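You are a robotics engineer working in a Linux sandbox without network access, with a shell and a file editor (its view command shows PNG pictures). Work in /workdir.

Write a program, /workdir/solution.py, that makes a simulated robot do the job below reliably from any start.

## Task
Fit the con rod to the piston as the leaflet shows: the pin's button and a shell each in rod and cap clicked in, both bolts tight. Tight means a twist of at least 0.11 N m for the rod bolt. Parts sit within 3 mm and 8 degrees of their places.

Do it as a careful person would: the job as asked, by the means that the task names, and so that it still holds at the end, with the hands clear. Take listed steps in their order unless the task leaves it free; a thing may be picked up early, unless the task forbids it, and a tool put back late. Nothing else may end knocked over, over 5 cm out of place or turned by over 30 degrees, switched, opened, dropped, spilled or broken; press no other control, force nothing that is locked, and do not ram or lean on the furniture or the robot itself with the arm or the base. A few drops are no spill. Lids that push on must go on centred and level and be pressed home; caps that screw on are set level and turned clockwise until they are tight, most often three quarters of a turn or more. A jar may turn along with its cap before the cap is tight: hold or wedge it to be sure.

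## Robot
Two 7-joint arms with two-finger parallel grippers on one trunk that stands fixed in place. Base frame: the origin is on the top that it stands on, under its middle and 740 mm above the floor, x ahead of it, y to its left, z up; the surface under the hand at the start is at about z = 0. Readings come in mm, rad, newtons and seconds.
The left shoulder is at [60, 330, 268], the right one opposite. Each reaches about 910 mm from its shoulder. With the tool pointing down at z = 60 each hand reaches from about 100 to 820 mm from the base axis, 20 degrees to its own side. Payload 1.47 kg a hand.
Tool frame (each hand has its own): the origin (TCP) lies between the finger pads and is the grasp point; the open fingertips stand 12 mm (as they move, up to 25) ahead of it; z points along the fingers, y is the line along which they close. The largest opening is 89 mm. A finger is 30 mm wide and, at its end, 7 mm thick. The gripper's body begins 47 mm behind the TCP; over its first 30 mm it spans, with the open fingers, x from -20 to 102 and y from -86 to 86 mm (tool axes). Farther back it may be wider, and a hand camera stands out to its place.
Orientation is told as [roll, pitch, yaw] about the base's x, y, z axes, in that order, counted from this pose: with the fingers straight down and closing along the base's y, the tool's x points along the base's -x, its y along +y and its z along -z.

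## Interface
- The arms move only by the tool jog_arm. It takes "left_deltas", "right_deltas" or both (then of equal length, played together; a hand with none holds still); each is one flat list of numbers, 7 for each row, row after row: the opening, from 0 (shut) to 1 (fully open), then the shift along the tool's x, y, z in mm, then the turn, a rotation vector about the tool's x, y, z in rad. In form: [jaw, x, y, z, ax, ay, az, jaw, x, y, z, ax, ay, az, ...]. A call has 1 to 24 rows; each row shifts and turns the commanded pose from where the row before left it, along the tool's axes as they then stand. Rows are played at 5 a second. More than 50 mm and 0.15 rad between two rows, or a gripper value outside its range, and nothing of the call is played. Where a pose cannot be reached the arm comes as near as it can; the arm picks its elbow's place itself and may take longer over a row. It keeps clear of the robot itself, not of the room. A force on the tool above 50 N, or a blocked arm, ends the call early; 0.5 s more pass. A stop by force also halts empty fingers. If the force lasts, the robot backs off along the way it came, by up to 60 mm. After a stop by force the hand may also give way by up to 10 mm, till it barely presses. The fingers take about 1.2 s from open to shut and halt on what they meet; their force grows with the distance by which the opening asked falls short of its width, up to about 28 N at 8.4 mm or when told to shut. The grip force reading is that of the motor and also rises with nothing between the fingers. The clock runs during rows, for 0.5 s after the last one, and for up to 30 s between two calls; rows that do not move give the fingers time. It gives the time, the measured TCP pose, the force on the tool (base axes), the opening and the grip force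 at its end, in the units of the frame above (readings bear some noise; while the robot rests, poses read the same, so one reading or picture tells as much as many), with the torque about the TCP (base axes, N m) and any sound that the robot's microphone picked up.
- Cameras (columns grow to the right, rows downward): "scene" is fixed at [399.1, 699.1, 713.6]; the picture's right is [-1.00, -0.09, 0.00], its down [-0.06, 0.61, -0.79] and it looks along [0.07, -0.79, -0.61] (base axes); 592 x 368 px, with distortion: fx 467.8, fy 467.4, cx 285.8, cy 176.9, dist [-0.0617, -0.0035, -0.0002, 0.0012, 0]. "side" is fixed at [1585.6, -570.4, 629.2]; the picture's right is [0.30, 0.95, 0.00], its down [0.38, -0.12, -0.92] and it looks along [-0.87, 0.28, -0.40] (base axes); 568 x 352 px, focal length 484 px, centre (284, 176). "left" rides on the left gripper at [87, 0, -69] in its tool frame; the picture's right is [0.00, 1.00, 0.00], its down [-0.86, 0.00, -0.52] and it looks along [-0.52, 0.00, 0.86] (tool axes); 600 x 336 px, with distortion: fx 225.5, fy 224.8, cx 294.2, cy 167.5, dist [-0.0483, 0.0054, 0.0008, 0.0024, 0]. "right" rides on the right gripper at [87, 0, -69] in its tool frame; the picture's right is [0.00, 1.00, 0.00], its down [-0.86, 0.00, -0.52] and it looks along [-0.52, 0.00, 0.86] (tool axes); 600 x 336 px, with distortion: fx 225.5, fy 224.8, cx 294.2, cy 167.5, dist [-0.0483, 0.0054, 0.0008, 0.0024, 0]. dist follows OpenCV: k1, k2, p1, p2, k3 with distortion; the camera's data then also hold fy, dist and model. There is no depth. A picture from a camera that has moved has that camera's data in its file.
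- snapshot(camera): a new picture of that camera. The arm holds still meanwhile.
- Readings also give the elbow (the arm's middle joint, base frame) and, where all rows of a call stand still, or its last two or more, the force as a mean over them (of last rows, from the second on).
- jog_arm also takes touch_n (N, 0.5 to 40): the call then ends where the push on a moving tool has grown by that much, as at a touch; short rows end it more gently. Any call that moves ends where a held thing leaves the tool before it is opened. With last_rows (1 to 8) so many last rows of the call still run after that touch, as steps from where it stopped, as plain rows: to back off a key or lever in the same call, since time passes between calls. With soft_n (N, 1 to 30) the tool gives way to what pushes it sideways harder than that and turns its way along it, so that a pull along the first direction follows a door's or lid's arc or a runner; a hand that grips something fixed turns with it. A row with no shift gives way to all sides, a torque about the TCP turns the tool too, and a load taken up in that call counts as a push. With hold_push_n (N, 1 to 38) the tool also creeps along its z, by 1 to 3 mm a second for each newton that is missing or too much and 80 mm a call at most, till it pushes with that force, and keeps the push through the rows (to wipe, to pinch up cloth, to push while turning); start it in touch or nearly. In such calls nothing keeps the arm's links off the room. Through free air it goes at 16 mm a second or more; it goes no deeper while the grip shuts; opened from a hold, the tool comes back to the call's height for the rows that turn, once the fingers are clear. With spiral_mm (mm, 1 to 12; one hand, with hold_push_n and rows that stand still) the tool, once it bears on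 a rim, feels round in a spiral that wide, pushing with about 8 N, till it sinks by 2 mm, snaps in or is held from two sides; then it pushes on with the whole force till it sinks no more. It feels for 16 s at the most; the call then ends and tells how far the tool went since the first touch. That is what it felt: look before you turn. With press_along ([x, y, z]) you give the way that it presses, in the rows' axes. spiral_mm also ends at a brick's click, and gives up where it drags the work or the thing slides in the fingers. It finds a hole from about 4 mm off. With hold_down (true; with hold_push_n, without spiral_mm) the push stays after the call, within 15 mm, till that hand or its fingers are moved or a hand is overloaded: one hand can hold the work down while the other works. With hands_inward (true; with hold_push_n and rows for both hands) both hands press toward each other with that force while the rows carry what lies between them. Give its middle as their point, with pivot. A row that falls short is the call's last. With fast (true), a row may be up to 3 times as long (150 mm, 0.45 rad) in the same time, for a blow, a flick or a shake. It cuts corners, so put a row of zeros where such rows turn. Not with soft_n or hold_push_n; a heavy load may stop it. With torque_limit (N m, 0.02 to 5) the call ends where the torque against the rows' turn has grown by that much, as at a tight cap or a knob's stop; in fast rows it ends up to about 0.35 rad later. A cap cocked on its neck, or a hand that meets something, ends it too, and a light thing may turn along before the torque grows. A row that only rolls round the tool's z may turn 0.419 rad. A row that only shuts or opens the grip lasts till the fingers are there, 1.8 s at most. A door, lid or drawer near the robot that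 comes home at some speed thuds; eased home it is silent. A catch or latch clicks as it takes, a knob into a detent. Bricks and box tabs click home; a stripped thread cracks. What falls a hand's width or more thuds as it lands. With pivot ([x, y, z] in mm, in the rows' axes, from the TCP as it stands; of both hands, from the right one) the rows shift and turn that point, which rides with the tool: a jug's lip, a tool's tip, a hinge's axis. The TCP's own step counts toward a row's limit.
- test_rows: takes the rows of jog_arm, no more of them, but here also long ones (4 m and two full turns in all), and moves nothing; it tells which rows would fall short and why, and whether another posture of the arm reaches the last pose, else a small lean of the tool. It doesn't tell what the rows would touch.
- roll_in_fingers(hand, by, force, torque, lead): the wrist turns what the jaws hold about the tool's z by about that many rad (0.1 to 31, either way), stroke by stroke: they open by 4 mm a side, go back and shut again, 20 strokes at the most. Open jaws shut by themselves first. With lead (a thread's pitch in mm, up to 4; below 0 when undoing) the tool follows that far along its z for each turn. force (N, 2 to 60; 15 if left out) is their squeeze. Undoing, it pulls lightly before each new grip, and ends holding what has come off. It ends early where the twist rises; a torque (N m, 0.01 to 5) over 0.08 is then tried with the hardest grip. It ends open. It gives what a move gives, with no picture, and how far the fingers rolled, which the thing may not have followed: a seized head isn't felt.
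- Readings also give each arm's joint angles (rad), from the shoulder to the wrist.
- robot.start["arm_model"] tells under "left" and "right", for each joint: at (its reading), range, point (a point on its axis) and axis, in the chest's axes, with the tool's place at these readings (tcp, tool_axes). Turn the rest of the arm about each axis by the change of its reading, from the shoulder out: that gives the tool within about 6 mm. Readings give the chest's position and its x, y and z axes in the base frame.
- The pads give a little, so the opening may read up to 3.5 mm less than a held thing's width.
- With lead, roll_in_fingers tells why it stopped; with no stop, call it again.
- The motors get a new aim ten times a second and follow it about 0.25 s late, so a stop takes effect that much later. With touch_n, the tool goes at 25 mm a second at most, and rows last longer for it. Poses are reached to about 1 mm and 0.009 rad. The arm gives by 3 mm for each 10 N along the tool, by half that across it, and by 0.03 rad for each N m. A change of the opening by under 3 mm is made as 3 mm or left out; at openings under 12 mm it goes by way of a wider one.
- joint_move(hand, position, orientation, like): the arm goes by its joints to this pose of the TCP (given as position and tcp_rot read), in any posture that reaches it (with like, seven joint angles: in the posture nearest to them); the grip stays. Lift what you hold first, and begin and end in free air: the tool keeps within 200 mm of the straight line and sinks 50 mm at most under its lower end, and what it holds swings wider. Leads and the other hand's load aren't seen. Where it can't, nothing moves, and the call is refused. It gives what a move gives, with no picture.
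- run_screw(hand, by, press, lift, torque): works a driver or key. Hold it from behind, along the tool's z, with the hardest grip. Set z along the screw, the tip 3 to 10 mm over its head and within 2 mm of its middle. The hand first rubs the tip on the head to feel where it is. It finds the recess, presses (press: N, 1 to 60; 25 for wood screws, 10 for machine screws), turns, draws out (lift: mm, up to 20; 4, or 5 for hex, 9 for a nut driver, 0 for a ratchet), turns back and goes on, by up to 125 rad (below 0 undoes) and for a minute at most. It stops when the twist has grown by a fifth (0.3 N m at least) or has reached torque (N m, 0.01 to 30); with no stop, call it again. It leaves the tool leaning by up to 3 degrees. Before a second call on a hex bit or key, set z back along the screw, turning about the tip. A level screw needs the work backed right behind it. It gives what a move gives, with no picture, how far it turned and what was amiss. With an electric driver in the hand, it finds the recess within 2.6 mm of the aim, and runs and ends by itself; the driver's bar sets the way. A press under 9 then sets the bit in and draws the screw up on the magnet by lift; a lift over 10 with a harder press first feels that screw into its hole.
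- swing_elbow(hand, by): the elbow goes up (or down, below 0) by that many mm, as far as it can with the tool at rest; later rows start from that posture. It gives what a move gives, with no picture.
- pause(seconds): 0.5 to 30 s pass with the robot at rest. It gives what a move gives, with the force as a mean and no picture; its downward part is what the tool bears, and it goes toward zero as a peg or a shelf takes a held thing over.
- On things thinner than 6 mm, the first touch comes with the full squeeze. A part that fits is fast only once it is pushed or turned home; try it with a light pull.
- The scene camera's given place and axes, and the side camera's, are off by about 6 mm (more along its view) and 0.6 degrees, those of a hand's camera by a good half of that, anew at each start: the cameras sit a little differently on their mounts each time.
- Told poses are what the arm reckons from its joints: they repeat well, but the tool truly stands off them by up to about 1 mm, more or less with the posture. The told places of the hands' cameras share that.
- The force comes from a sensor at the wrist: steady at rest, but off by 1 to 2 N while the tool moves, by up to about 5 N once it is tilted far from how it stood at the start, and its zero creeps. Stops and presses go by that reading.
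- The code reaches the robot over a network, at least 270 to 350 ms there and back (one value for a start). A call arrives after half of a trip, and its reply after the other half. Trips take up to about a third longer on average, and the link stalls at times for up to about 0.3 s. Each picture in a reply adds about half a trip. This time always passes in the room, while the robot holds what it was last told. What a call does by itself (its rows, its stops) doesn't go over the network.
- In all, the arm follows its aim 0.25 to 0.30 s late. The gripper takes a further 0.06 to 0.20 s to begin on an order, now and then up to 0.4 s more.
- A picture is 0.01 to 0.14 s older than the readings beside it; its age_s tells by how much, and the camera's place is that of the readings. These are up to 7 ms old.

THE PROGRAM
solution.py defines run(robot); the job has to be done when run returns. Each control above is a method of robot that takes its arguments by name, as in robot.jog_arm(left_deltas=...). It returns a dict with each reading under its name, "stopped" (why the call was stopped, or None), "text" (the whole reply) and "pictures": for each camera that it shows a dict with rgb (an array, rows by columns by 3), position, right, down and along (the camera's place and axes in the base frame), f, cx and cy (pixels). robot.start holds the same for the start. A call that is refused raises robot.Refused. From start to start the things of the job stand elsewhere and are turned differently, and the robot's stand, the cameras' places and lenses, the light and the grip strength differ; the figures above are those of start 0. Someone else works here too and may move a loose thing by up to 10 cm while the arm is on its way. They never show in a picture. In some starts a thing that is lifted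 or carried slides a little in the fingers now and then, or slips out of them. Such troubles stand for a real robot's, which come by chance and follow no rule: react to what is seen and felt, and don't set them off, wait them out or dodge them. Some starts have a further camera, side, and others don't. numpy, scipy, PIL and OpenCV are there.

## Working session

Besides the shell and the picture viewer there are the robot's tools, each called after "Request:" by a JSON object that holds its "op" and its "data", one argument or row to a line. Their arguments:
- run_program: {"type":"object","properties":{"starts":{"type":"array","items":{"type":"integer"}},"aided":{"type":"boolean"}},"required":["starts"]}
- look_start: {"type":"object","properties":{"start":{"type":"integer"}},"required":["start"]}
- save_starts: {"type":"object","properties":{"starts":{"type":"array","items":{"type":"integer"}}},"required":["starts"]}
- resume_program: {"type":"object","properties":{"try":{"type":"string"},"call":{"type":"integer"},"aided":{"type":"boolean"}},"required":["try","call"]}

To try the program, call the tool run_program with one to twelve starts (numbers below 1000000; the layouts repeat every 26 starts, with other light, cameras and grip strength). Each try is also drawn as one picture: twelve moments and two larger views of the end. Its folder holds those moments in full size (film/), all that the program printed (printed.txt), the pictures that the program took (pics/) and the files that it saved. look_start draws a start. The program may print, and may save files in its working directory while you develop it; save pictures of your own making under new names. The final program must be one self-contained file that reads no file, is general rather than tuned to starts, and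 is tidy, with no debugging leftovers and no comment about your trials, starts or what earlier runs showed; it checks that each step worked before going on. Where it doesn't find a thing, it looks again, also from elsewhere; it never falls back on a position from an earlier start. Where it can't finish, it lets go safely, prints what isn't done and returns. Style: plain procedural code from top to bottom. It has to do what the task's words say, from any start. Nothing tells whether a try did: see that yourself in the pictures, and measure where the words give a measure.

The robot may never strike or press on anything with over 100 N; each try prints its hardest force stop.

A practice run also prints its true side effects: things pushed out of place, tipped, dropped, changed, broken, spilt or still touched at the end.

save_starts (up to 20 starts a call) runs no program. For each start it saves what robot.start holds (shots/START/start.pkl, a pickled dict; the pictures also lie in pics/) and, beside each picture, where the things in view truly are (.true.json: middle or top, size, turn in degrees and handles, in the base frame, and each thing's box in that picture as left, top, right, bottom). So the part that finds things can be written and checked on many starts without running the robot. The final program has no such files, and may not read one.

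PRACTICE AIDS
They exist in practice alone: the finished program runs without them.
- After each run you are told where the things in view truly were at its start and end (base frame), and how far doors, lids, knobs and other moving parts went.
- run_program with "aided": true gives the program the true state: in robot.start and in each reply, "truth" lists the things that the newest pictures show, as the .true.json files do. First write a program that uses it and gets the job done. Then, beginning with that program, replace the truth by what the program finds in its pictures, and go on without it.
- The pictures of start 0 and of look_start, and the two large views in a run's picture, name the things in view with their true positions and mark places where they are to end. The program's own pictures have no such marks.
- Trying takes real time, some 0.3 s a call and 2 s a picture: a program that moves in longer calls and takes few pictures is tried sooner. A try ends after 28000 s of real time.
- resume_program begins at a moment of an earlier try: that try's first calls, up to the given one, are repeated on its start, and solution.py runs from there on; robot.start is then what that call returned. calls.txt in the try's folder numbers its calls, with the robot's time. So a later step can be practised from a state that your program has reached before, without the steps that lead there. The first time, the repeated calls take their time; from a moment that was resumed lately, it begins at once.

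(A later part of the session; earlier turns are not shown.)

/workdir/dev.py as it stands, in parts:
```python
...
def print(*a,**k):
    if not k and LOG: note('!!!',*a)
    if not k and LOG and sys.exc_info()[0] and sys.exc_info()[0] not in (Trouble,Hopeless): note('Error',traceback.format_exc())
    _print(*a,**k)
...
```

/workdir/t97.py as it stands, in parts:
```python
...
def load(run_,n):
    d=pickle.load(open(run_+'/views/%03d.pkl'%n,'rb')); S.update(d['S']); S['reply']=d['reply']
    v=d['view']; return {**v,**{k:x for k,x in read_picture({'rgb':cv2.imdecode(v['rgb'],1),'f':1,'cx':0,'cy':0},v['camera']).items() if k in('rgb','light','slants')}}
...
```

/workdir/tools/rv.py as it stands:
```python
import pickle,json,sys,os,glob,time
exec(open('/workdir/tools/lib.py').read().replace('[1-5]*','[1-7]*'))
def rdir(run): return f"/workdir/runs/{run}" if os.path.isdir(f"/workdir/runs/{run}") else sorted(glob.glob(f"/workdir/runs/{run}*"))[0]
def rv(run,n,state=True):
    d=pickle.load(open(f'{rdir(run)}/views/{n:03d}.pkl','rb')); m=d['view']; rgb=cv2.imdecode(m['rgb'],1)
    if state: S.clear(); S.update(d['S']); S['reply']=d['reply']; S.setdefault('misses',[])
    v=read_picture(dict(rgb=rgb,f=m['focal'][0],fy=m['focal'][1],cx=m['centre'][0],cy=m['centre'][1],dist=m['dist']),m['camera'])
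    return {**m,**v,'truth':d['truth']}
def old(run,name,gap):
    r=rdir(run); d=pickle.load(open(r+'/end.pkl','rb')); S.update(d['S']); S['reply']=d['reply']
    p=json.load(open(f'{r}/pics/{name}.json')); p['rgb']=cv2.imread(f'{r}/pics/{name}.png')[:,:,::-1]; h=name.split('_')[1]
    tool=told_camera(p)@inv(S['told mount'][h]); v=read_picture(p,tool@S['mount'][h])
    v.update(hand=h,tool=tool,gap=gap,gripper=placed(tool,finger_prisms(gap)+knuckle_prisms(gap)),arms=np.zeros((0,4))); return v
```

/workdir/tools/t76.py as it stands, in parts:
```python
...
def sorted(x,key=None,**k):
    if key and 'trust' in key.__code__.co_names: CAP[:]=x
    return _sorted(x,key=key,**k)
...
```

```bash
cd /workdir; cat src/58_grasp.py; python3 tools/falls.py | awk '{print}' | cut -c1-110 | grep -v "^lined"
```

```text
# ----------------------------------------------------------------------------------------------
# Choosing a hand and a hold
# ----------------------------------------------------------------------------------------------
def holds(point, closing, lead, depth, width, tilts, fits=True, cost=0.0, margin=8.0):
    """Ways to hold a part: dicts with its pose in the tool frame, and whether it can be fitted from there.

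    The fingers close along `closing` on `width`, and come at `point` along `lead`, tilted about the closing
    axis. Their foremost edge or corner ends `depth` beyond that point. All this is in the part's frame.
    The tilts come in the order of preference."""
    found = []
    for rank, tilt in enumerate(tilts):
        for side in SIDES:
            R = axes(rot(closing * rad(tilt)) @ lead, side * closing)
            way = lead @ R
            share = np.clip(way[0] / 0.35, -1, 1)
            corner = np.array([13 * share, 0, tip(width) - 2])
            ahead = 2 + 13 * abs(way[0]) * (1 - abs(share))
            tool = frame(np.asarray(point) + lead * (depth - ahead) - R @ corner, R)
            found.append({"part": inv(tool), "pad": corner - 5 * EZ, "width": width, "open": min(width + 2 * margin, FULL_GAP),
                          "fits": fits, "cost": cost + 0.25 * rank})
    return found


def fingertips(point, tilts=(0,), closing=EX):
    """Ways to set shut fingers on a point of a part."""
    return holds(point, closing, -EZ, 0, 0, tilts, margin=0)


def spins(count):
    return [turn(EZ, a) for a in np.arange(count) * 2 * np.pi / count]


def rolled(found, angles):
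    """The same holds further round a ring."""
    return [{**hold, "part": hold["part"] @ turn(EY, rad(angle)), "cost": hold["cost"] + abs(angle) / 20} for angle in angles for hold in found]


SHELL_HOLDS = (rolled(holds((0, 0, -25.1), EY, -EZ, -2.5, 22, (0,)), (0, 18, -18))
               + holds((0, 0, 0), EX, -EZ, 12, 50, (0, 20), False, 0.3) + holds((0, -12, 0), EX, -EZ, 20, 50, (45,), False, 0.5)
               + holds((0, -5, 0), EX, EZ, -1.5, 50, (-60,), False, 0.5))
CAP_HOLDS = (rolled(holds((0, 0, 32.5), EY, -EZ, 12, 24, (0,)), (0, 15, -15)) + holds((32, 0, 0), EY, EZ, 16, 24, (0,), False)
             + holds((27, 0, 0), EY, EZ, 20, 24, (25, -25, 45, -45), False, 0.3) + holds((BOLT_SPAN + 2, 0, 17), EZ, EY, 9, 34, (0, 30, -30), False, 1))
HOLDS = {"rod": holds((0, 0, -78), EX, EY, 9.5, 26.5, (-30, -42, -18, -7), margin=5) + holds((0, 0, -55), EX, EY, 9.5, 29, (10, 28), False),
         "pin": holds((0, 4, 31.3), EX, -EZ, 15, 23.8, (65, 78, 50, 90)),
         "button": holds((0, 0, 20), EX, -EZ, 6.8, 23.8, (45, 58, 32, 75, 90)) + holds((0, 0, 0), EX, EZ, 8, 11, (0, 25), False)
         + holds((0, 0, 20), EX, -EZ, 8, 23.8, (0,), False),
         "dowel": holds((0, 0, 8), EX, -EZ, 6.5, 12, (0,)) + holds((0, -4, 8), EX, -EZ, 8.3, 12, (22,), cost=0.7)
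         + holds((0, 0, 14), EX, -EY, 4.5, 12, (0,), cost=1) + holds((0, 0, 0), EX, -EY, 4.5, 12, (0, 40), False)
         + holds((0, 0, 0), EZ, -EY, 4.5, 16, (0, 40), False) + holds((0, -22, 8), EX, -EZ, 14.3, 12, (20, 14), False, 2)
         + holds((0, 0, 20), EX, -EY, 4.5, 12, (12,), False, 2) + holds((-20, 0, 0), EZ, -EY, 4.5, 16, (12,), False, 2),
         "copper shell": SHELL_HOLDS, "bright shell": SHELL_HOLDS, "cap": CAP_HOLDS, "lined cap": CAP_HOLDS,
         "bolt": holds((0, 0, 7), EX, -EY, 6, 16, (35, 22, 48, 10)) + holds((0, 0, 0), EX, -EY, 6, 16, (-15, -35), False)}
ROUND = ("pin", "button", "dowel", "bolt")
SPINS = {kind: spins(12 if kind in ROUND else 2) for kind in HOLDS}
SAME = {kind: SPINS[kind] + [UPSIDE_DOWN @ G for G in SPINS[kind] if kind in ("pin", "dowel")] for kind in HOLDS}

ASSEMBLY = ("piston", "rod", "lined cap")  # what the fingers may touch at a seat

# The way of each part into its seat, in the seat's frame: from where it is aimed to where it is let go.
SHELL_WAY = [shift(z=38), shift(z=2.7)]
WAYS = {"rod": [shift(0, -90, 45), shift(z=45), shift()], "pin": [shift(z=70), shift(z=21)], "button": [shift(z=20), shift(z=0.5)],
        "dowel": [shift(z=20), shift()], "copper shell": SHELL_WAY, "bright shell": SHELL_WAY, "lined cap": [shift(z=24), shift()],
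        "bolt": [shift(z=58), shift(z=21)]}


def cover_balls(kind, X):
    """Balls that cover a part at the pose X."""
    cells, member = np.unique(np.round((POINTS[kind] - MIDDLE[kind]) / 18), axis=0, return_inverse=True)
    groups = [apply(X, POINTS[kind][member.ravel() == i]) for i in range(len(cells))]
    return np.array([[*group.mean(axis=0), norm(group - group.mean(axis=0), axis=1).max()] for group in groups])


def passage(poses, gaps, skip):
    """A cost for leading the gripper through the poses with these openings; infinite if it does not fit.

    The fingers may touch the obstacles that are named in skip."""
    stations = np.array(dense(poses, 12, 0.1))
    balls = np.concatenate([gripper_balls(gap) for gap in gaps])
    fingers = balls[:, 3] < 5
    near, low = tool_room(stations, balls[fingers], skip)
    if near.min() < 0.5 or low.min() < 0.8:
        return np.inf
    wide = min(np.min(tool_room(stations, balls[~fingers])), allowed_room(stations, balls).min() + 1.5)
    return 1.5 * max(1 - near.min() / 6, 0) ** 2 + 2.5 * max(1 - wide / 18, 0) ** 2 if wide > 1.5 else np.inf


def cheapest(options, hands=HANDS, toward=None):
    """The best of options (dicts with poses and a cost) with the hand for it and its postures, or None.

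    The more often a step has failed, the more chance has a say, so that it is not tried the same way again."""
    best = None
    options = [{**option, "cost": option["cost"] + RANDOM.uniform(0, 0.6 * np.clip(S["failures"] - 1, 0, 6))} for option in options]
    for option in sorted(options, key=lambda o: o["cost"]):
        if option["cost"] + 0.3 >= (best["cost"] if best else np.inf):
            break
        for hand in hands:
            cost, q = course(hand, option["poses"], toward=toward)
            if len(q) and (not best or option["cost"] + cost[0] < best["cost"]):
                best = {**option, "cost": option["cost"] + cost[0], "postures": q, "hand": hand}
    return best


def pick_options(part, hold):
    """Ways to take a part from the bench with a hold: the poses for a first look, for a second one and for the grasp."""
    found = []
    for G in SAME[part["kind"]]:
        grasp = part["T"] @ G @ inv(hold["part"])
        too_low = max(1.5 - tool_room([grasp], gripper_balls(hold["width"])[:20])[1][0], 0)
        if grasp[2, 2] > -0.45 or abs(grasp[2, 1]) > 0.55 or too_low > min(hold["width"] / 4, 6):
            continue
        grasp = moved(grasp, too_low * EZ)
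        for back, opening, extra in ((EZ, hold["open"], 0), (-grasp[:3, 2], hold["open"], 0.3), (EZ, hold["width"] + 7, 1)):
            poses = [moved(grasp, 50 * back + 60 * EZ), moved(grasp, 50 * back), grasp]
            cost = passage(poses, (opening, hold["width"]), [part["name"]])
            if cost < np.inf:
                found.append({"poses": poses, "hold": hold, "open": opening, "T": part["T"] @ G, "cost": cost + extra + 3 * abs(grasp[2, 1])})
            if cost < 0.5:
                break
    return found


def place_options(seat, turns, way, hold, touched=()):
    """Ways to lead what a hold has along its way into a seat: a pose further out, the poses of that way, and the retreat."""
    found, skip = [], [*ASSEMBLY, *touched] + [part["name"] for part in S["loose"] if gap_between(part["T"], seat)[0] < 5]
    for G in turns:
        poses = [seat @ G @ station @ inv(hold["part"]) for station in way]
        if poses[0][2, 2] > 0.1:
            continue
        leave = poses[-1] @ shift(z=-55)
        cost = passage([poses[-1], leave], [hold["open"]], skip)
        for first in (moved(poses[0], 55 * EZ), poses[0] @ shift(z=-55)) if cost < np.inf else ():
            more = passage([first, *poses], [hold["width"]], skip)
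            if more < np.inf:
                found.append({"poses": [first, *poses, leave], "hold": hold, "turn": G, "cost": max(cost, more)})
            if more < 0.5:
                break
    return found


def swaps(kind, giving):
    """The holds that the other hand can take while one has a part: (cost, number of the hold, its pose in the first tool's frame)."""
    own = np.concatenate([gripper_balls(gap) for gap in (giving["width"], giving["width"] + 8)])
    found = []
    for number, hold in enumerate(HOLDS[kind] if kind in ("pin", "button", "lined cap") else []):
        balls = np.concatenate([gripper_balls(gap) for gap in (hold["width"], hold["open"])])
        poses = np.array([giving["part"] @ G @ inv(hold["part"]) for G in SAME[kind]])
        poses = poses[poses[:, 2, 2] < 0.3]
        if len(poses):
            centres = poses[:, None, :3, 3] + balls[:, :3] @ np.swapaxes(poses[:, :3, :3], 1, 2)
            room = np.min([apart(centres - back * poses[:, None, :3, 2], balls[:, 3], own) for back in (0, 12)], axis=0)
            found += [(4 + 2 * max(1 - r / 8, 0) ** 2 + 0.5 * (1 + T[2, 2]), number, T) for r, T in zip(room, poses) if r > 1.0]
    return found


def seat_options(kind, seat, hold, gone):
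    """Ways to lead a part into its seat with a hold, once the loose parts of some kinds are gone."""
    loose = S["loose"]
    set_loose([part for part in loose if part["kind"] not in gone])
    found = place_options(seat, SPINS[kind], WAYS[kind], hold) if hold["fits"] else []
    set_loose(loose)
    return found


def free_way(kind, seat):
    """The best way into a seat with any hold, were no loose parts about; its cost is infinite if there is none."""
    options = [{**option, "cost": option["cost"] + hold["cost"]} for hold in HOLDS[kind] for option in seat_options(kind, seat, hold, HOLDS)]
    return cheapest(options) or {"cost": np.inf}


def prospects(kind, seat):
    """For each hand and hold, what it would cost to get a part from there into its seat, with two handovers at most,
    and the posture for that if it needs none."""
    found = {}
    for number, hold in enumerate(HOLDS[kind]):
        options = seat_options(kind, seat, hold, [kind])
        for hand in HANDS:
            best = cheapest(options, [hand])
            found[hand, number] = (best["cost"] + hold["cost"], best["postures"][0]) if best else (np.inf, None)
    offers = [swaps(kind, hold) for hold in HOLDS[kind]]
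    for _ in range(2):
        found = {(hand, number): min([found[hand, number]] + [(HOLDS[kind][number]["cost"] + cost + found[OTHER[hand], other][0], None)
                                                              for cost, other, _ in offers[number]], key=lambda entry: entry[0])
                 for hand, number in found}
    return found


def plan_pick(part, onward):
    """The best way to take a part, given the prospects from there on."""
    best, options = None, {}
    for (hand, number), (later, toward) in sorted(onward.items(), key=lambda entry: entry[1][0]):
        if later + 0.5 >= (best["cost"] if best else np.inf):
            break
        if number not in options:
            options[number] = pick_options(part, HOLDS[part["kind"]][number])
        option = cheapest(options[number], [hand], toward)
        if option and (not best or option["cost"] + later < best["cost"]):
            best = {**option, "cost": option["cost"] + later, "later": later}
    return best
bolt         04012/ jog at [130, 102, 71] step [0, 0, 40] went [-15, 26] 29
bolt         039105 jog at [33, -91, 77] step [-1, 1, 49] went [214, -94] 233
bolt         046161 jog at [170, 115, 80] step [0, 0, 48] went [-30, 4] 30
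bolt         046177 jog at [150, 47, 81] step [0, 0, 50] went [-134, -242] 276
bolt         060312 jog at [163, -31, 86] step [-1, -1, 56] went [-192, -88] 211
bolt         039122 jog at [327, -44, 90] step [0, 1, 58] went [17, -64] 66
bolt         046164 joi at [0, -137, 94] step [-59, 51, -6] went [308, 329] 450
bolt         04010/ jog at [29, -117, 94] step [-1, 1, 63] went [-24, 1] 24
bolt         080395 jog at [353, -81, 98] step [0, 0, 67] went [-103, -33] 108
bolt         048182 jog at [-14, -108, 99] step [0, 0, 68] went [166, 90] 189
bolt         077381 jog at [90, -158, 99] step [0, 0, 69] went [276, 250] 371
bolt         071331 jog at [143, 201, 99] step [0, 0, 68] went [-72, 113] 134
bolt         077381 joi at [272, -83, 100] step [0, 0, 0] went [-17, 167] 167
bolt         03719/ joi at [142, 201, 100] step [0, 1, 0] went [96, -79] 124
bolt         048182 joi at [-122, -127, 111] step [-84, -33, 13] went [-13, -12] 17
bolt         048205 joi at [274, 38, 119] step [-41, 31, 20] went [-29, -108] 111
bolt         077387 joi at [237, 57, 145] step [-38, 19, 24] went [-129, -40] 134
bolt         071330 joi at [245, -69, 146] step [-28, -6, 16] went [85, -72] 111
bolt         0315/l joi at [214, -29, 176] step [-72, 0, 35] went [15, -10] 17
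bolt         051264 joi at [204, 10, 197] step [-113, 13, 97] went [86, -43] 96
bolt         0315/l joi at [213, -95, 206] step [-48, 0, 27] went [86, 45] 97
bolt         071333 joi at [189, 332, 246] step [-24, 25, 46] -> lost
bolt         080397 joi at [116, -44, 258] step [-18, 5, 42] went [-280, -22] 281
bright shell 077384 jog at [-223, 121, 70] step [0, 0, 43] went [1, -6] 6
bright shell 0412/l jog at [-272, 7, 88] step [0, 0, 59] went [-28, -15] 31
bright shell 03713/ jog at [20, -121, 96] step [0, 0, 69] went [38, -7] 38
bright shell 046177 joi at [-405, 26, 100] step [109, 123, 5] went [-16, -19] 25
bright shell 039105 joi at [-147, -90, 111] step [-67, 97, 15] went [-9, -5] 10
bright shell 077387 joi at [-129, 128, 112] step [-37, -13, 2] went [28, 9] 29
bright shell 0412/l joi at [-209, -83, 118] step [89, -75, 22] went [2, 8] 7
button       060317 jog at [133, -28, 42] step [-14, -36, -24] went [-9, 52] 53
button       055311 jog at [141, -25, 65] step [0, 0, 28] went [2, -2] 2
button       055299 joi at [2, -112, 67] step [-80, 45, -41] went [-33, 6] 33
button       04010/ jog at [-15, -78, 84] step [0, 1, 45] went [31, 3] 31
button       060318 joi at [-176, -5, 100] step [26, -106, 4] went [-25, 125] 127
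button       039122 joi at [-83, -115, 134] step [42, -91, 25] went [32, 14] 34
copper shell 039122 jog at [276, -140, 68] step [0, 0, 39] went [1, 0] 1
copper shell 080395 jog at [-131, 31, 87] step [0, 1, 59] went [-1, -8] 8
copper shell 080396 joi at [148, -110, 114] step [34, 5, -19] went [-15, -4] 15
copper shell 080396 joi at [-274, 69, 139] step [23, -20, 21] went [2, -4] 4
copper shell 080395 joi at [-125, 25, 249] step [16, -13, 43] went [-7, 5] 8
copper shell 0315/l joi at [-40, 9, 316] step [124, -143, 178] went [-41, 139] 144
dowel        046177 jog at [251, 144, 52] step [-1, 0, -88] went [-10, 9] 13
dowel        0317/l jog at [162, -157, 72] step [0, 0, 38] went [10, 252] 252
dowel        080395 jog at [116, -100, 76] step [0, 1, 43] went [174, 63] 184
dowel        046178 joi at [83, -166, 109] step [-107, 38, 7] went [58, 67] 89
dowel        077386 joi at [164, -185, 111] step [-27, 18, 9] went [-23, 87] 90
dowel        04010/ joi at [19, 196, 126] step [-23, -41, 22] went [14, 21] 25
dowel        046161 joi at [183, -67, 128] step [-107, -30, 26] went [37, -33] 49
dowel        048186 joi at [-241, 2, 294] step [-124, -191, 189] went [-17, 19] 25
pin          04117/ jog at [190, -149, 65] step [0, 1, 24] went [-10, 35] 36
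pin          0421/l jog at [179, -119, 65] step [0, 0, 28] went [0, 38] 38
pin          0418/l jog at [141, -136, 67] step [-47, 6, 4] went [9, 49] 49
pin          048186 jog at [73, -131, 69] step [-106, -12, 4] went [-3, 8] 8
pin          077381 jog at [3, -138, 72] step [-176, -19, 7] went [7, 41] 41
pin          071333 joi at [210, 155, 77] step [-8, 52, -27] went [148, 52] 156
pin          077387 joi at [1, 139, 78] step [-4, -58, -12] went [-5, -48] 47
pin          077387 joi at [144, 366, 96] step [-54, 13, 1] went [37, 59] 70
pin          03713/ joi at [81, -139, 120] step [-97, -19, 15] went [-32, -105] 109
pin          03318/ joi at [15, -128, 126] step [-95, 15, -8] -> lost
pin          03319/ joi at [437, 18, 144] step [-10, -37, -38] went [-118, 58] 131
rod          0431/l jog at [-199, -51, 62] step [0, 0, 31] went [2, 0] 2
rod          0435/l jog at [-268, -123, 81] step [0, 0, 50] went [0, -2] 2
rod          03315/ jog at [-149, -88, 83] step [0, 1, 54] went [-2, 1] 1
rod          046177 jog at [-250, -173, 85] step [0, 0, 55] went [7, -2] 6
rod          04325/ jog at [-226, -77, 88] step [0, 0, 58] went [2, 1] 1
rod          060319 jog at [-177, -170, 94] step [0, 0, 63] went [0, 4] 4
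rod          077386 jog at [-199, -167, 99] step [0, 0, 69] went [1, 7] 6
rod          03321/ joi at [-286, -111, 105] step [-41, 59, 7] went [41, -46] 61
rod          039128 joi at [-136, -103, 125] step [117, -30, 26] went [-13, 39] 40
rod          046175 jog at [0, 70, 160] step [1, -37, 0] -> lost
rod          0404/l jog at [1, -109, 167] step [1, -4, 2] went [-45, 21] 49
rod          0406/l joi at [-8, 67, 168] step [-8, 37, 10] -> lost
rod          051275 joi at [3, 353, 171] step [-34, 76, -117] went [37, 31] 48
rod          04225/ joi at [-237, -41, 228] step [-20, 108, 113] went [-4, 3] 5
rod          03323/ joi at [-129, 68, 230] step [66, 50, -48] went [-12, -48] 49
rod          049228 joi at [-7, 98, 260] step [56, 15, -1] went [-8, 76] 76
rod          077375 jog at [1, 0, 260] step [1, 0, 60] -> lost
rod          0403/l joi at [-7, -88, 282] step [-100, 93, 139] went [87, -97] 130
96
```

```bash
cd /workdir; cat > tools/carry.py <<'P'
import glob,re,pickle,numpy as np,sys
pat=sys.argv[1]; kind=sys.argv[2]; tot=[]
for f in sorted(glob.glob(f'runs/{pat}/log.txt')):
    L=open(f).read().split('\n')
    try: F=pickle.load(open(f.replace('log.txt','end.pkl'),'rb'))['S']['F']
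    except Exception: continue
    Fi=np.linalg.inv(F); toF=lambda p:Fi[:3,:3]@p+Fi[:3,3]
    pos=lambda x:np.array(re.search(r'\[([-\d. ]+)\] f',x).group(1).split(),float)
    gap=lambda x:float(re.search(r'\] g ([\d.]+)',x).group(1))
    hand=None; out=[]; pts=[]
    for l in L:
        m=re.match(r'  # take '+kind+' (left|right)',l)
        if m: hand=m.group(1)[0]; pts=[]; g=None; done=False; continue
        if not hand: continue
        if re.match(r'\d+ (joint|jog_a) '+hand,l) and '] f' in l and not done:
            g=g or gap(l)
            if abs(gap(l)-g)>3.5: done=True
            else: pts.append(pos(l))
        end=re.match(r'  # (hand_over|insert|put_down)|!!!',l)
        if end:
            if pts:
                q=np.array([toF(p) for p in pts]); i=q[:,1].argmin(); tot+=list(q)
                out.append(f"{hand} n{len(q)} {q[0].round().astype(int).tolist()} minv {q[i].round().astype(int).tolist()[1:]} top {q[:,2].max():.0f} {(end.group(1) or 'X')[:4]}"+(f" {pts[-1].round().astype(int).tolist()}" if end.group(1)=='hand_over' else ''))
            pts=[]; g=None; done=False
            hand={'l':'r','r':'l'}[hand] if end.group(1)=='hand_over' else None
    if out: print(f[5:8],f[14:17],' | '.join(out).replace(', ',','))
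tot=np.array(tot); print(len(tot),'v<-60',(tot[:,1]<-60).mean(),'v<-110',(tot[:,1]<-110).mean(),'z>250',(tot[:,2]>250).mean())
P
python3 tools/carry.py '0[78][0-9]_*' 'lined cap' | cut -c1-230; for k in bolt dowel 'copper shell' rod; do python3 tools/carry.py '0[78][0-9]_*' "$k" | tail -1; done
```

```text
071 324 r n25 [-400,-16,141] minv [-161,250] top 253 hand [270,0,170] | l n12 [294,-93,193] minv [-93,193] top 317 inse
071 325 r n4 [-192,75,133] minv [-21,215] top 215 X | r n19 [-338,-134,100] minv [-207,165] top 187 hand [270,0,170] | l n22 [217,-71,174] minv [-149,207] top 318 inse
071 326 r n26 [-294,-104,103] minv [-164,133] top 193 hand [270,-1,170] | l n22 [289,-119,187] minv [-148,191] top 353 inse
071 327 r n11 [73,131,116] minv [87,285] top 291 hand [360,0,170] | l n13 [-51,170,212] minv [-7,297] top 338 inse
071 328 r n40 [-166,39,126] minv [-129,264] top 379 hand [270,0,260] | l n13 [202,-78,259] minv [-78,259] top 338 inse
071 329 r n19 [-207,-12,106] minv [-143,230] top 262 hand [270,0,170] | l n13 [326,-118,172] minv [-118,172] top 316 inse
071 330 r n17 [-254,-1,119] minv [-109,197] top 249 hand [270,0,170] | l n14 [286,-92,196] minv [-92,196] top 317 inse
071 331 l n7 [-58,100,115] minv [100,115] top 210 hand [480,0,170] | r n12 [-13,217,225] minv [-2,239] top 318 inse
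071 332 r n21 [-29,-130,110] minv [-142,112] top 213 hand [270,0,170] | l n13 [343,-105,213] minv [-139,189] top 317 inse
071 333 r n20 [-107,159,132] minv [61,170] top 177 hand [270,0,170] | l n18 [220,85,225] minv [-1,339] top 339 inse
071 334 r n5 [-223,0,116] minv [-107,169] top 169 hand [480,-130,169] | l n18 [-107,-141,159] minv [-152,322] top 338 inse
071 335 l n29 [-363,-22,111] minv [-22,111] top 216 hand [270,0,170] | r n2 [367,9,157] minv [9,157] top 170 hand [271,0,170] | l n42 [323,70,194] minv [-104,207] top 319 inse
077 377 r n37 [-169,114,109] minv [-152,208] top 272 hand [270,0,260] | l n30 [207,-112,295] minv [-163,343] top 446 inse
077 379 r n10 [74,133,115] minv [122,211] top 289 hand [360,0,170] | l n13 [-4,158,178] minv [0,319] top 319 inse
077 380 r n13 [-172,30,132] minv [-103,248] top 260 hand [270,0,260] | l n19 [201,-98,254] minv [-152,170] top 318 inse
077 381 r n19 [-161,-14,141] minv [-118,287] top 288 hand [270,0,170] | l n12 [275,-116,213] minv [-116,213] top 315 inse
077 382 r n19 [-223,-20,124] minv [-113,118] top 210 hand [270,0,170] | l n12 [319,-117,207] minv [-117,207] top 316 inse
077 383 l n8 [-63,111,106] minv [111,106] top 190 hand [480,1,170] | r n13 [-7,228,174] minv [0,263] top 319 inse
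077 384 r n11 [-62,-121,129] minv [-121,129] top 204 hand [270,0,170] | l n4 [289,-133,200] minv [-143,215] top 217 X | l n4 [313,77,115] minv [-51,170] top 170 hand [270,0,170] | r n19 [217,-81,179] minv [-137,223] top 318 inse
077 385 r n13 [-146,155,150] minv [59,170] top 260 hand [270,0,170] | l n13 [199,62,232] minv [-14,304] top 318 inse
077 386 r n11 [-273,17,108] minv [-108,171] top 189 hand [480,-130,171] | l n12 [-71,-123,235] minv [-123,235] top 338 inse
077 387 l n21 [-355,-62,117] minv [-62,117] top 173 X | r n6 [342,-60,116] minv [-60,116] top 185 hand [270,0,170] | l n3 [348,43,205] minv [43,205] top 229 X | r n10 [513,277,95] minv [60,170] top 188 hand [270,0,170] | l n15 [32
077 389 r n24 [26,124,110] minv [-161,267] top 286 hand [270,0,170] | l n21 [295,-114,182] minv [-163,172] top 352 inse
080 395 r n24 [-148,109,113] minv [-154,321] top 361 hand [270,0,259] | l n20 [193,-110,275] minv [-119,271] top 362 inse
080 396 r n28 [-300,160,116] minv [-160,198] top 223 hand [270,0,169] | l n12 [285,-101,208] minv [-101,208] top 316 inse
080 397 r n14 [-203,62,111] minv [-146,248] top 276 hand [270,0,170] | l n15 [316,-42,195] minv [-42,195] top 317 inse
975 v<-60 0.36102564102564105 v<-110 0.19589743589743588 z>250 0.39076923076923076
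870 v<-60 0.2149425287356322 v<-110 0.10574712643678161 z>250 0.5781609195402299
855 v<-60 0.17192982456140352 v<-110 0.07368421052631578 z>250 0.26900584795321636
516 v<-60 0.2810077519379845 v<-110 0.1375968992248062 z>250 0.25387596899224807
641 v<-60 0.24024960998439937 v<-110 0.1310452418096724 z>250 0.1029641185647426
```

```bash
cd /workdir; wc -l t9*.py base.py; cat base.py; grep -l "hand_over\|joint_path" t9*.py tools/*.py; cat t98.py; nproc; grep -c "lined cap has left" runs/07[2-9]*/printed.txt | awk -F: '{n++; if($2>0)k++; s+=$2} END{print n,k,s}'; cat runs/0[67]*/printed.txt | grep -o "the [a-z ]* has left the fingers" | sort | uniq -c; ls -d runs/0[67]* | wc -l
```

```text
   28 t90.py
   12 t91.py
    7 t92.py
   20 t93.py
   19 t94.py
   16 t95.py
   28 t96.py
   34 t97.py
   21 t98.py
   23 base.py
  208 total
import numpy as np, cv2, pickle, json
from scipy.spatial.transform import Rotation as Rot
R0=np.diag([-1.,1.,-1.])
def unit(v):
    v=np.asarray(v,float); return v/np.linalg.norm(v)
def rpy2R(r): return Rot.from_euler('xyz',r).as_matrix()@R0
def R2rpy(R): return Rot.from_matrix(R@R0.T).as_euler('xyz')
def Rz(a): return Rot.from_rotvec([0,0,a]).as_matrix()
CAM_P=np.array([87.,0,-69]); 
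CAM_R=np.array([[0,1,0],[-0.8555,0,-0.5179],[-0.5179,0,0.8555]]).T
def tool_for_cam(pos,target,down_hint):
    z=unit(np.array(target,float)-pos); d=np.array(down_hint,float); d=unit(d-z*(d@z)); r=np.cross(d,z)
    Rc=np.stack([r,d,z],1); R=Rc@CAM_R.T
    R=Rot.from_matrix(R).as_matrix()
    return np.array(pos)-R@CAM_P,R
def pose(r,h): return np.array(r[h+'_position'],float), rpy2R(r[h+'_tcp_rot'])
def jm(robot,h,p,R,**k):
    try:
        r=robot.joint_move(hand=h,position=[float(x) for x in p],orientation=[float(x) for x in R2rpy(R)],**k)
        print('jm',h,np.round(p),r['stopped'],r[h+'_position'],r[h+'_joint angles'])
        return r
    except robot.Refused as e:
        print('refused',h,np.round(p),e); return None
tools/carry.py
tools/dry.py
tools/t64.py
tools/t67.py
import pickle,sys,time,glob
exec(''.join(open(f).read() for f in sorted(glob.glob('src/[1-7]*.py'))))
np.set_printoptions(precision=2,suppress=True,linewidth=170)
d=pickle.load(open('runs/075_start360/views/181.pkl','rb')); S.update(d['S']); S['reply']=d['reply']; S['failures']=0
part=known('copper shell'); print(centre(part),part['rest'],S['obstacles'].keys())
print('tool',d['view']['tool'].round(2), joints('right'))
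print('leaflet corners',apply(fitted('leaflet'),np.array([(x,y,z) for x in(-210,210) for y,z in((-96,0),(96,0),(58,264))])))
kind, others = part["kind"], obstacles([part["name"]])
points = apply(part["T"], POINTS[kind][:300])
top = min(points[points[:, 2] > points[:, 2].max() - 2], key=lambda point: norm(point - centre(part)))
print(top)
for tilt in (0,15,25,35,45,60):
  for az in range(0,360,30):
    res=[]
    for tips in fingertips((0,0,0),(tilt,)):
      on=frame(top)@turn(EZ,rad(az))@inv(tips['part'])
      poses=[moved(on,100*EZ),moved(on,12*EZ),on]
      c=passage(poses,[0],[part['name']])
      st=np.array(dense(poses,12,.1)); b=gripper_balls(0)
      res.append('%s %.1f al%.0f ob%.0f '%(on[:3,2].round(1).tolist()[:2],c,allowed_room(st,b).min(),tool_room(st,b[b[:,3]>=5])[0].min())+(' '.join('%s%.1f'%(h[0],(list(course(h,poses)[0])+[np.inf])[0]) for h in HANDS) if c<np.inf else ''))
    if any(' r' in r for r in res): print(tilt,az,' | '.join(res))
2
52 12 18
     14 the bolt has left the fingers
      2 the bright shell has left the fingers
      4 the button has left the fingers
      6 the copper shell has left the fingers
      5 the dowel has left the fingers
     21 the lined cap has left the fingers
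      6 the pin has left the fingers
      7 the rod has left the fingers
78
```

```bash
cd /workdir; cat src/10_kin.py | sed -n 1,200p
```

```text
"""Fits a con rod to a piston: rod, pin, button, two dowels, a shell each in rod and cap, the cap and two bolts.

The parts are found by fitting their shapes to the hand cameras' pictures. Each is taken, looked at in the fingers,
led into its seat and pressed home, and the press tells whether it is there. The steps are listed in STEPS."""
import numpy as np
import cv2
from scipy.spatial.transform import Rotation
from scipy.spatial.distance import cdist
from scipy import ndimage

# ----------------------------------------------------------------------------------------------
# Geometry helpers. Poses are 4 x 4 matrices, lengths are in mm.
# ----------------------------------------------------------------------------------------------
EX, EY, EZ = np.eye(3)
DOWN = np.diag([-1.0, 1.0, -1.0])
HANDS = ("left", "right")
OTHER = {"left": "right", "right": "left"}
rad = np.radians
norm = np.linalg.norm


def unit(v):
    v = np.asarray(v, float)
    return v / np.maximum(norm(v, axis=-1, keepdims=True), 1e-12)


def rot(vector):
    return Rotation.from_rotvec(np.asarray(vector, float)).as_matrix()


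def rotvec(R):
    return Rotation.from_matrix(R).as_rotvec()


def frame(p=(0, 0, 0), R=None):
    T = np.eye(4)
    T[:3, 3] = p
    if R is not None:
        T[:3, :3] = R
    return T


def shift(x=0.0, y=0.0, z=0.0):
    return frame((x, y, z))


def turn(axis, angle):
    return frame(R=rot(unit(axis) * angle))


def inv(T):
    return frame(-T[:3, :3].T @ T[:3, 3], T[:3, :3].T)


def apply(T, points):
    return np.asarray(points, float) @ T[:3, :3].T + T[:3, 3]


def moved(T, offset):
    return frame(T[:3, 3] + offset, T[:3, :3])


def axes(z, y):
    """The rotation with this z axis whose y axis lies nearest to y."""
    z = unit(z)
    x = unit(np.cross(y, z))
    return np.stack([x, np.cross(z, x), z], axis=1)


def heading(angle):
    return np.array([np.cos(angle), np.sin(angle), 0.0])


def gap_between(A, B):
    return norm(A[:3, 3] - B[:3, 3]), norm(rotvec(A[:3, :3].T @ B[:3, :3]))


def blend(A, B, s):
    R = A[:3, :3] @ rot(s * rotvec(A[:3, :3].T @ B[:3, :3]))
    return frame((1 - s) * A[:3, 3] + s * B[:3, 3], R)


# ----------------------------------------------------------------------------------------------
# Arm kinematics. Joint vectors are in the right arm's sense; MIRROR converts the left arm's.
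# ----------------------------------------------------------------------------------------------
MIRROR = {"left": np.array([-1.0, 1, -1, 1, -1, 1, -1]), "right": np.ones(7)}
SHOULDER = {"left": np.array([60.0, 330, 268]), "right": np.array([60.0, -330, 268])}
UPPER_ARM = np.array([52.5, 0, 293.0])
FOREARM = np.array([-77.5, 0, 342.5])
WRIST = np.array([-76.0, 0, 246.8])
FLANGE_TO_TOOL = np.diag([-1.0, -1.0, 1.0])
Q_LOW = np.array([-3.054, -2.024, -3.054, -0.052, -3.054, -1.658, -3.054])
Q_HIGH = np.array([3.054, 2.059, 3.054, 3.159, 3.054, 3.106, 3.054])


def about(axis, angles):
    """Rotations about y (axis 1) or z (axis 2) for an array of angles."""
    c, s = np.cos(angles), np.sin(angles)
    R = np.zeros(np.shape(angles) + (3, 3))
    i, j = (2, 0) if axis == 1 else (0, 1)
    R[..., axis, axis] = 1
    R[..., i, i] = R[..., j, j] = c
    R[..., i, j], R[..., j, i] = -s, s
    return R


def links(hand, q):
    """Rotations and origins of the seven links for joint vectors q (n x 7); the last is the tool."""
    R, Rs = np.eye(3), []
    for i, axis in enumerate((2, 1, 2, 1, 2, 1, 2)):
        R = R @ about(axis, q[:, i])
        Rs.append(R)
    Rs[6] = Rs[6] @ FLANGE_TO_TOOL
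    shoulder = np.broadcast_to(SHOULDER[hand], (len(q), 3))
    elbow = shoulder + Rs[2] @ UPPER_ARM
    wrist = elbow + Rs[3] @ FOREARM
    return Rs, [shoulder, shoulder, shoulder, elbow, wrist, wrist, wrist + Rs[5] @ WRIST]


def tool_pose(hand, q):
    Rs, ps = links(hand, np.asarray(q)[None])
    return frame(ps[6][0], Rs[6][0])


def postures(hand, T, count=48):
    """All joint vectors that reach the tool pose T, sampled over the last joint."""
    q7 = np.linspace(Q_LOW[6] + 0.05, Q_HIGH[6] - 0.05, count)
    R6 = T[:3, :3] @ FLANGE_TO_TOOL @ about(2, -q7)
    reach = T[:3, 3] - R6 @ WRIST - SHOULDER[hand]
    a, b = norm(UPPER_ARM), norm(FOREARM)
    bend = (norm(reach, axis=1) ** 2 - a * a - b * b) / (2 * a * b)
    straight = np.arctan2(UPPER_ARM[0], UPPER_ARM[2]) - np.arctan2(FOREARM[0], FOREARM[2])
    q4 = straight + np.arccos(np.clip(bend, -1, 1))
    local = unit(UPPER_ARM + about(1, q4) @ FOREARM)
    lean = q4 - np.arctan2(local[:, 0], local[:, 2])
    w, y6 = unit(reach), R6[:, :, 1]
    along = np.sum(w * y6, axis=1)
    e1 = unit(y6 - along[:, None] * w)
    c = -along / np.tan(lean) / np.sqrt(np.maximum(1 - along ** 2, 1e-12))
    valid = (np.abs(bend) < 1) & (np.abs(c) < 1)
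    found = []
    for side in (1, -1):
        n = c[:, None] * e1 + side * np.sqrt(np.maximum(1 - c * c, 0))[:, None] * np.cross(w, e1)
        R3 = np.stack([n, np.cross(w, n), w], axis=2) @ about(1, lean - q4)
        R56 = np.swapaxes(R3 @ about(1, q4), 1, 2) @ R6
        q5 = np.arctan2(-R56[:, 0, 1], R56[:, 1, 1])
        q6 = np.arctan2(-R56[:, 2, 0], R56[:, 2, 2])
        for s in (1, -1):
            q1 = np.arctan2(s * R3[:, 1, 2], s * R3[:, 0, 2])
            q2 = s * np.arccos(np.clip(R3[:, 2, 2], -1, 1))
            q3 = np.arctan2(s * R3[:, 2, 1], -s * R3[:, 2, 0])
            found.append(np.stack([q1, q2, q3, q4, q5, q6, q7], axis=1)[valid])
    q = np.concatenate(found)
    return q[joint_room(q) > 0.03]


def joint_room(q):
    return np.minimum(q - Q_LOW, Q_HIGH - q).min(axis=-1)


def follow(hand, q, T):
    """Where the joints q (n x 7) go when the tool is led to a nearby pose T by the least motion."""
    for _ in range(3):
        Rs, ps = links(hand, q)
        spin = np.stack([Rs[i][:, :, a] for i, a in enumerate((2, 1, 2, 1, 2, 1, 2))], axis=1)
        arm = ps[6][:, None] - np.stack(ps, axis=1)
        J = np.swapaxes(np.concatenate([np.cross(spin, arm) / 300, spin], axis=2), 1, 2)
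        twist = 0.5 * np.cross(Rs[6], T[:3, :3][None], axis=1).sum(axis=2)
        error = np.concatenate([(T[:3, 3] - ps[6]) / 300, twist], axis=1)
        step = np.linalg.solve(J @ np.swapaxes(J, 1, 2) + 1e-4 * np.eye(6), error[:, :, None])
        q = q + (np.swapaxes(J, 1, 2) @ step)[:, :, 0]
    return q, norm(error, axis=1) < 0.004
```

```bash
cd /workdir; cat tools/dry.py; cat tools/t67.py; grep -n "BENCH_LOW" src/*.py
```

```text
# dry.py RUN [seed] [drop chance]: the whole job with a kinematic stand-in for the robot and perfect perception
exec(open('/workdir/tools/rv.py').read())
import traceback
class Fake:
    class Refused(Exception): pass
    def __init__(s,reply):
        s.q={h:np.array(reply[h+'_joint angles'])*MIRROR[h] for h in HANDS}; s.gap={h:reply[h+'_finger_gap'] for h in HANDS}; s.n=0; s.width=None; s.low=[]; s.drop=0
    def reply(s,stopped=None,extra=''):
        r=dict(stopped=stopped,text=extra); s.n+=1
        for h in HANDS:
            T=tool_pose(h,s.q[h]); r.update({h+'_position':T[:3,3].tolist(),h+'_tcp_rot':euler(T),h+'_joint angles':(s.q[h]*MIRROR[h]).tolist(),h+'_finger_gap':s.gap[h],h+'_contact_force':[0,0,0]})
        return r
    def pause(s,**k): return s.reply()
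    def joint_move(s,hand,position,orientation,like):
        s.q[hand]=np.array(like)*MIRROR[hand]
        if S['held'].get(hand,{}).get('kind') in ROLLING and os.environ.get('HEIGHTS'): out('z%d'%position[2])
        if hand in S['held'] and len(S['held'])==1 and RNG.uniform()<s.drop and S.get('may drop'):
            S['may drop']=False; s.gap[hand]=0; kind=S['held'][hand]['kind']; WORLD.append(scatter(kind,np.array(position),60)); out('DROP',kind,WORLD[-1]['rest'],apply(inv(S['F']),centre(WORLD[-1])).round())
        return s.reply()
    def roll_in_fingers(s,**k): return s.reply('the twist rose to the torque')
    def jog_arm(s,left_deltas=None,right_deltas=None,**k):
        h='left' if left_deltas else 'right'; rows=np.reshape(left_deltas or right_deltas,(-1,7)); T=tool_pose(h,s.q[h])
        for r in rows:
            if r[0]==0:
                if s.gap[h]>0 and h not in S['held']: s.gap[h]=s.width or 0
            else: s.gap[h]=r[0]*89
            N=T@frame(r[1:4],rot(r[4:]))
            if FLOOR and k.get('touch_n') and (N[:3,3]-FLOOR[0])@FLOOR[1]<0:
                N=moved(N,-((N[:3,3]-FLOOR[0])@FLOOR[1])*FLOOR[1]); s.q[h]=follow(h,s.q[h][None],N)[0][0]; return s.reply('touch','heard: snap')
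            T=N; q,ok=follow(h,s.q[h][None],T)
            if not ok[0] or joint_room(q[0])<0 or allowed_room(T[None],gripper_balls(s.gap[h]))[0]<-4: out('JOG SHORT',h,ok,joint_room(q[0]).round(2),T[:3,3].round()); return s.reply()
            s.q[h]=q[0]
        return s.reply(None,'heard: snap')
FLOOR=[]; WORLD=[]
def out(*a): print(' ',*a,flush=True)
def scatter(kind,spot,spread):
    for k in range(1000):
        rests=[i for i,(T,_,r) in enumerate(RESTS[kind]) if apply(T,POINTS[kind])[:,2].min()<3 and r<=1]
        p=lying(kind,RNG.choice(rests),spot+RNG.normal(size=3)*spread,RNG.uniform(0,7)); pts=apply(p['T'],POINTS[kind][:200])
        if distances(pts,obstacles()).min()>2 and apply(inv(S['F']),pts)[:,1].min()>-250: return p
def look(hand): return dict(tool=pose(hand),hand=hand)
def examine(hand): return look(hand)
def review(views,near=None,radius=0):
    if WORLD: set_loose(S['loose']+WORLD[:]); WORLD.clear()
read_bench=lambda v:v
looks=lambda *a:(1,100,0,0)
_lw=low_way
def low_way(h,o,ax):
    r=_lw(h,o,ax); d=cheapest(o,[h]); out('low',r and ('S' if 'straight' in r else 'J')+str(round(r['cost'],1)),d and round(d['cost'],1)); return r
identify=judge=lambda views,part:part
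refresh=lambda v:np.eye(4)
fit=lambda views,m,T,*a,**k:(T,1.0)
def wrap(name,before,after=None):
    f=globals()[name]
    def g(*a,**k):
        before(*a,**k)
        try: return f(*a,**k)
        finally:
            if after: after()
    globals()[name]=g
def setw(w): S['robot'].width=w
def num(hold): return [i for k in HOLDS for i,h in enumerate(HOLDS[k]) if np.allclose(h['part'],hold.get('meant',hold['part'])) and h['fits']==hold['fits'] and h['cost']==hold['cost']][:1]
wrap('take',lambda p,o:(setw(o['hold']['width']),V and out('take',p['kind'],o['hand'],num(o['hold']),round(o['cost'],1))),lambda:setw(None))
wrap('hand_over',lambda g,hold,r:(setw(hold['width']),out('handover',S['held'][g]['kind'],num(hold))),lambda:setw(None))
wrap('turn_round',lambda:(setw(24),out('turn')),lambda:setw(None)); wrap('lay_aside',lambda p:out('lay aside',p['kind']))
wrap('put_down',lambda h,*a:out('put down',S['held'][h]['kind']))
def _drag(p): out('drag',p['kind'],p['rest'],apply(inv(S['F']),centre(p)).round()); DRAG[:]=[p]
DRAG=[]
wrap('drag_clear',_drag,lambda:WORLD.append(scatter(DRAG[0]['kind'],centre(DRAG[0]),70)))
_settle=settle
def settle(hand,T,point=(0,0,0)):
    fr=sys._getframe(1); L=fr.f_locals
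    if fr.f_code.co_name=='press': FLOOR[:]=[L['end'][:3,3],L['there'][:3,2]]; V and out('press',L['kind'],hand,round(L['option']['cost'],1),T[:3,2].round(1))
    if fr.f_code.co_name=='lead_in': FLOOR[:]=[L['tool_at'](L['way'][-1])[:3,3],L['there'][:3,2]]; V and out('place',L['kind'],hand,T[:3,2].round(1))
wrap('press',lambda *a:0,lambda:FLOOR.clear()); wrap('lead_in',lambda *a:0,lambda:FLOOR.clear())
TIMES=[]
_jp=joint_path
def joint_path(*a):
    t=time.time(); r=_jp(*a); TIMES.append((time.time()-t,r is not None)); return r
def dry(run,seed=0,drop=0,first=0,last=99,verbose=False):
    global RNG,V; RNG=np.random.default_rng(seed); V=verbose; t=time.time(); TIMES.clear(); WORLD.clear()
    d=pickle.load(open(f'{rdir(run)}/step0.pkl','rb')); S.clear(); S.update(d['S']); S['robot']=Fake(d['reply']); S['reply']=S['robot'].reply(); S['robot'].drop=drop
    S.update(failures=0,bumps=0,misses=[],places={}); S['aim']={h:pose(h) for h in HANDS}; S['obstacles'].update(ROBOT); set_fixture(S['F']); avoid_leaflet(); choose_parking()
    for k in set(S['to fit']):
        for _ in range(S['to fit'].count(k)-sum(p['kind']==k for p in S['loose'])): set_loose(S['loose']+[scatter(k,np.array([350,0,0]),120)])
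    set_loose(S['loose']); print('==',run,seed,S['F'][:2,3].round(),flush=True)
    try:
        for step in STEPS[:last]:
            S['may drop']=True; do_step(*step)
        clear_hands(); print('  OK',end='')
    except (Trouble,Hopeless) as e: print('  FAILED',step[0],e,end=''); pickle.dump({k:v for k,v in S.items() if k!='robot'},open(f'/tmp/fail_{run}.pkl','wb'))
    print(' %.0fs calls %d paths %d failed %d in %.0fs'%(time.time()-t,S['robot'].n,len(TIMES),sum(not ok for _,ok in TIMES),sum(a for a,_ in TIMES)),flush=True)
if __name__=='__main__' and len(sys.argv)>1:
    for run in sys.argv[1].split(','): dry(run,int(os.environ.get('SEED',0)),float(os.environ.get('DROP',0)),last=int(os.environ.get('LAST',99)),verbose=bool(os.environ.get('V')))
exec(open('tools/rv.py').read())
for f in sorted(glob.glob('/tmp/cases_*.pkl')):
    for st,hand,choices in pickle.load(open(f,'rb')):
        S.clear(); S.update(st); o=[]
        for leeway,margin in ((130,22),(260,22),(2000,22),(2000,11)):
            t=time.time(); o.append(([(lambda p:p and len(p))(joint_path(hand,g,leeway,margin)) for g in choices[:6:3]],round(time.time()-t)))
        print(f[11:-4],hand,o,flush=True)
src/55_look.py:6:BENCH_LOW, BENCH_HIGH = np.array([-660.0, -248.0]), np.array([600.0, 500.0])  # in the fixture's frame
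src/57_find.py:34:    bench = np.all((spots > BENCH_LOW) & (spots < BENCH_HIGH), axis=2).astype(np.uint8)
src/60_handle.py:143:    return max(BENCH_LOW[1] + 170 - apply(inv(S["F"]), spot)[1], 0)
```

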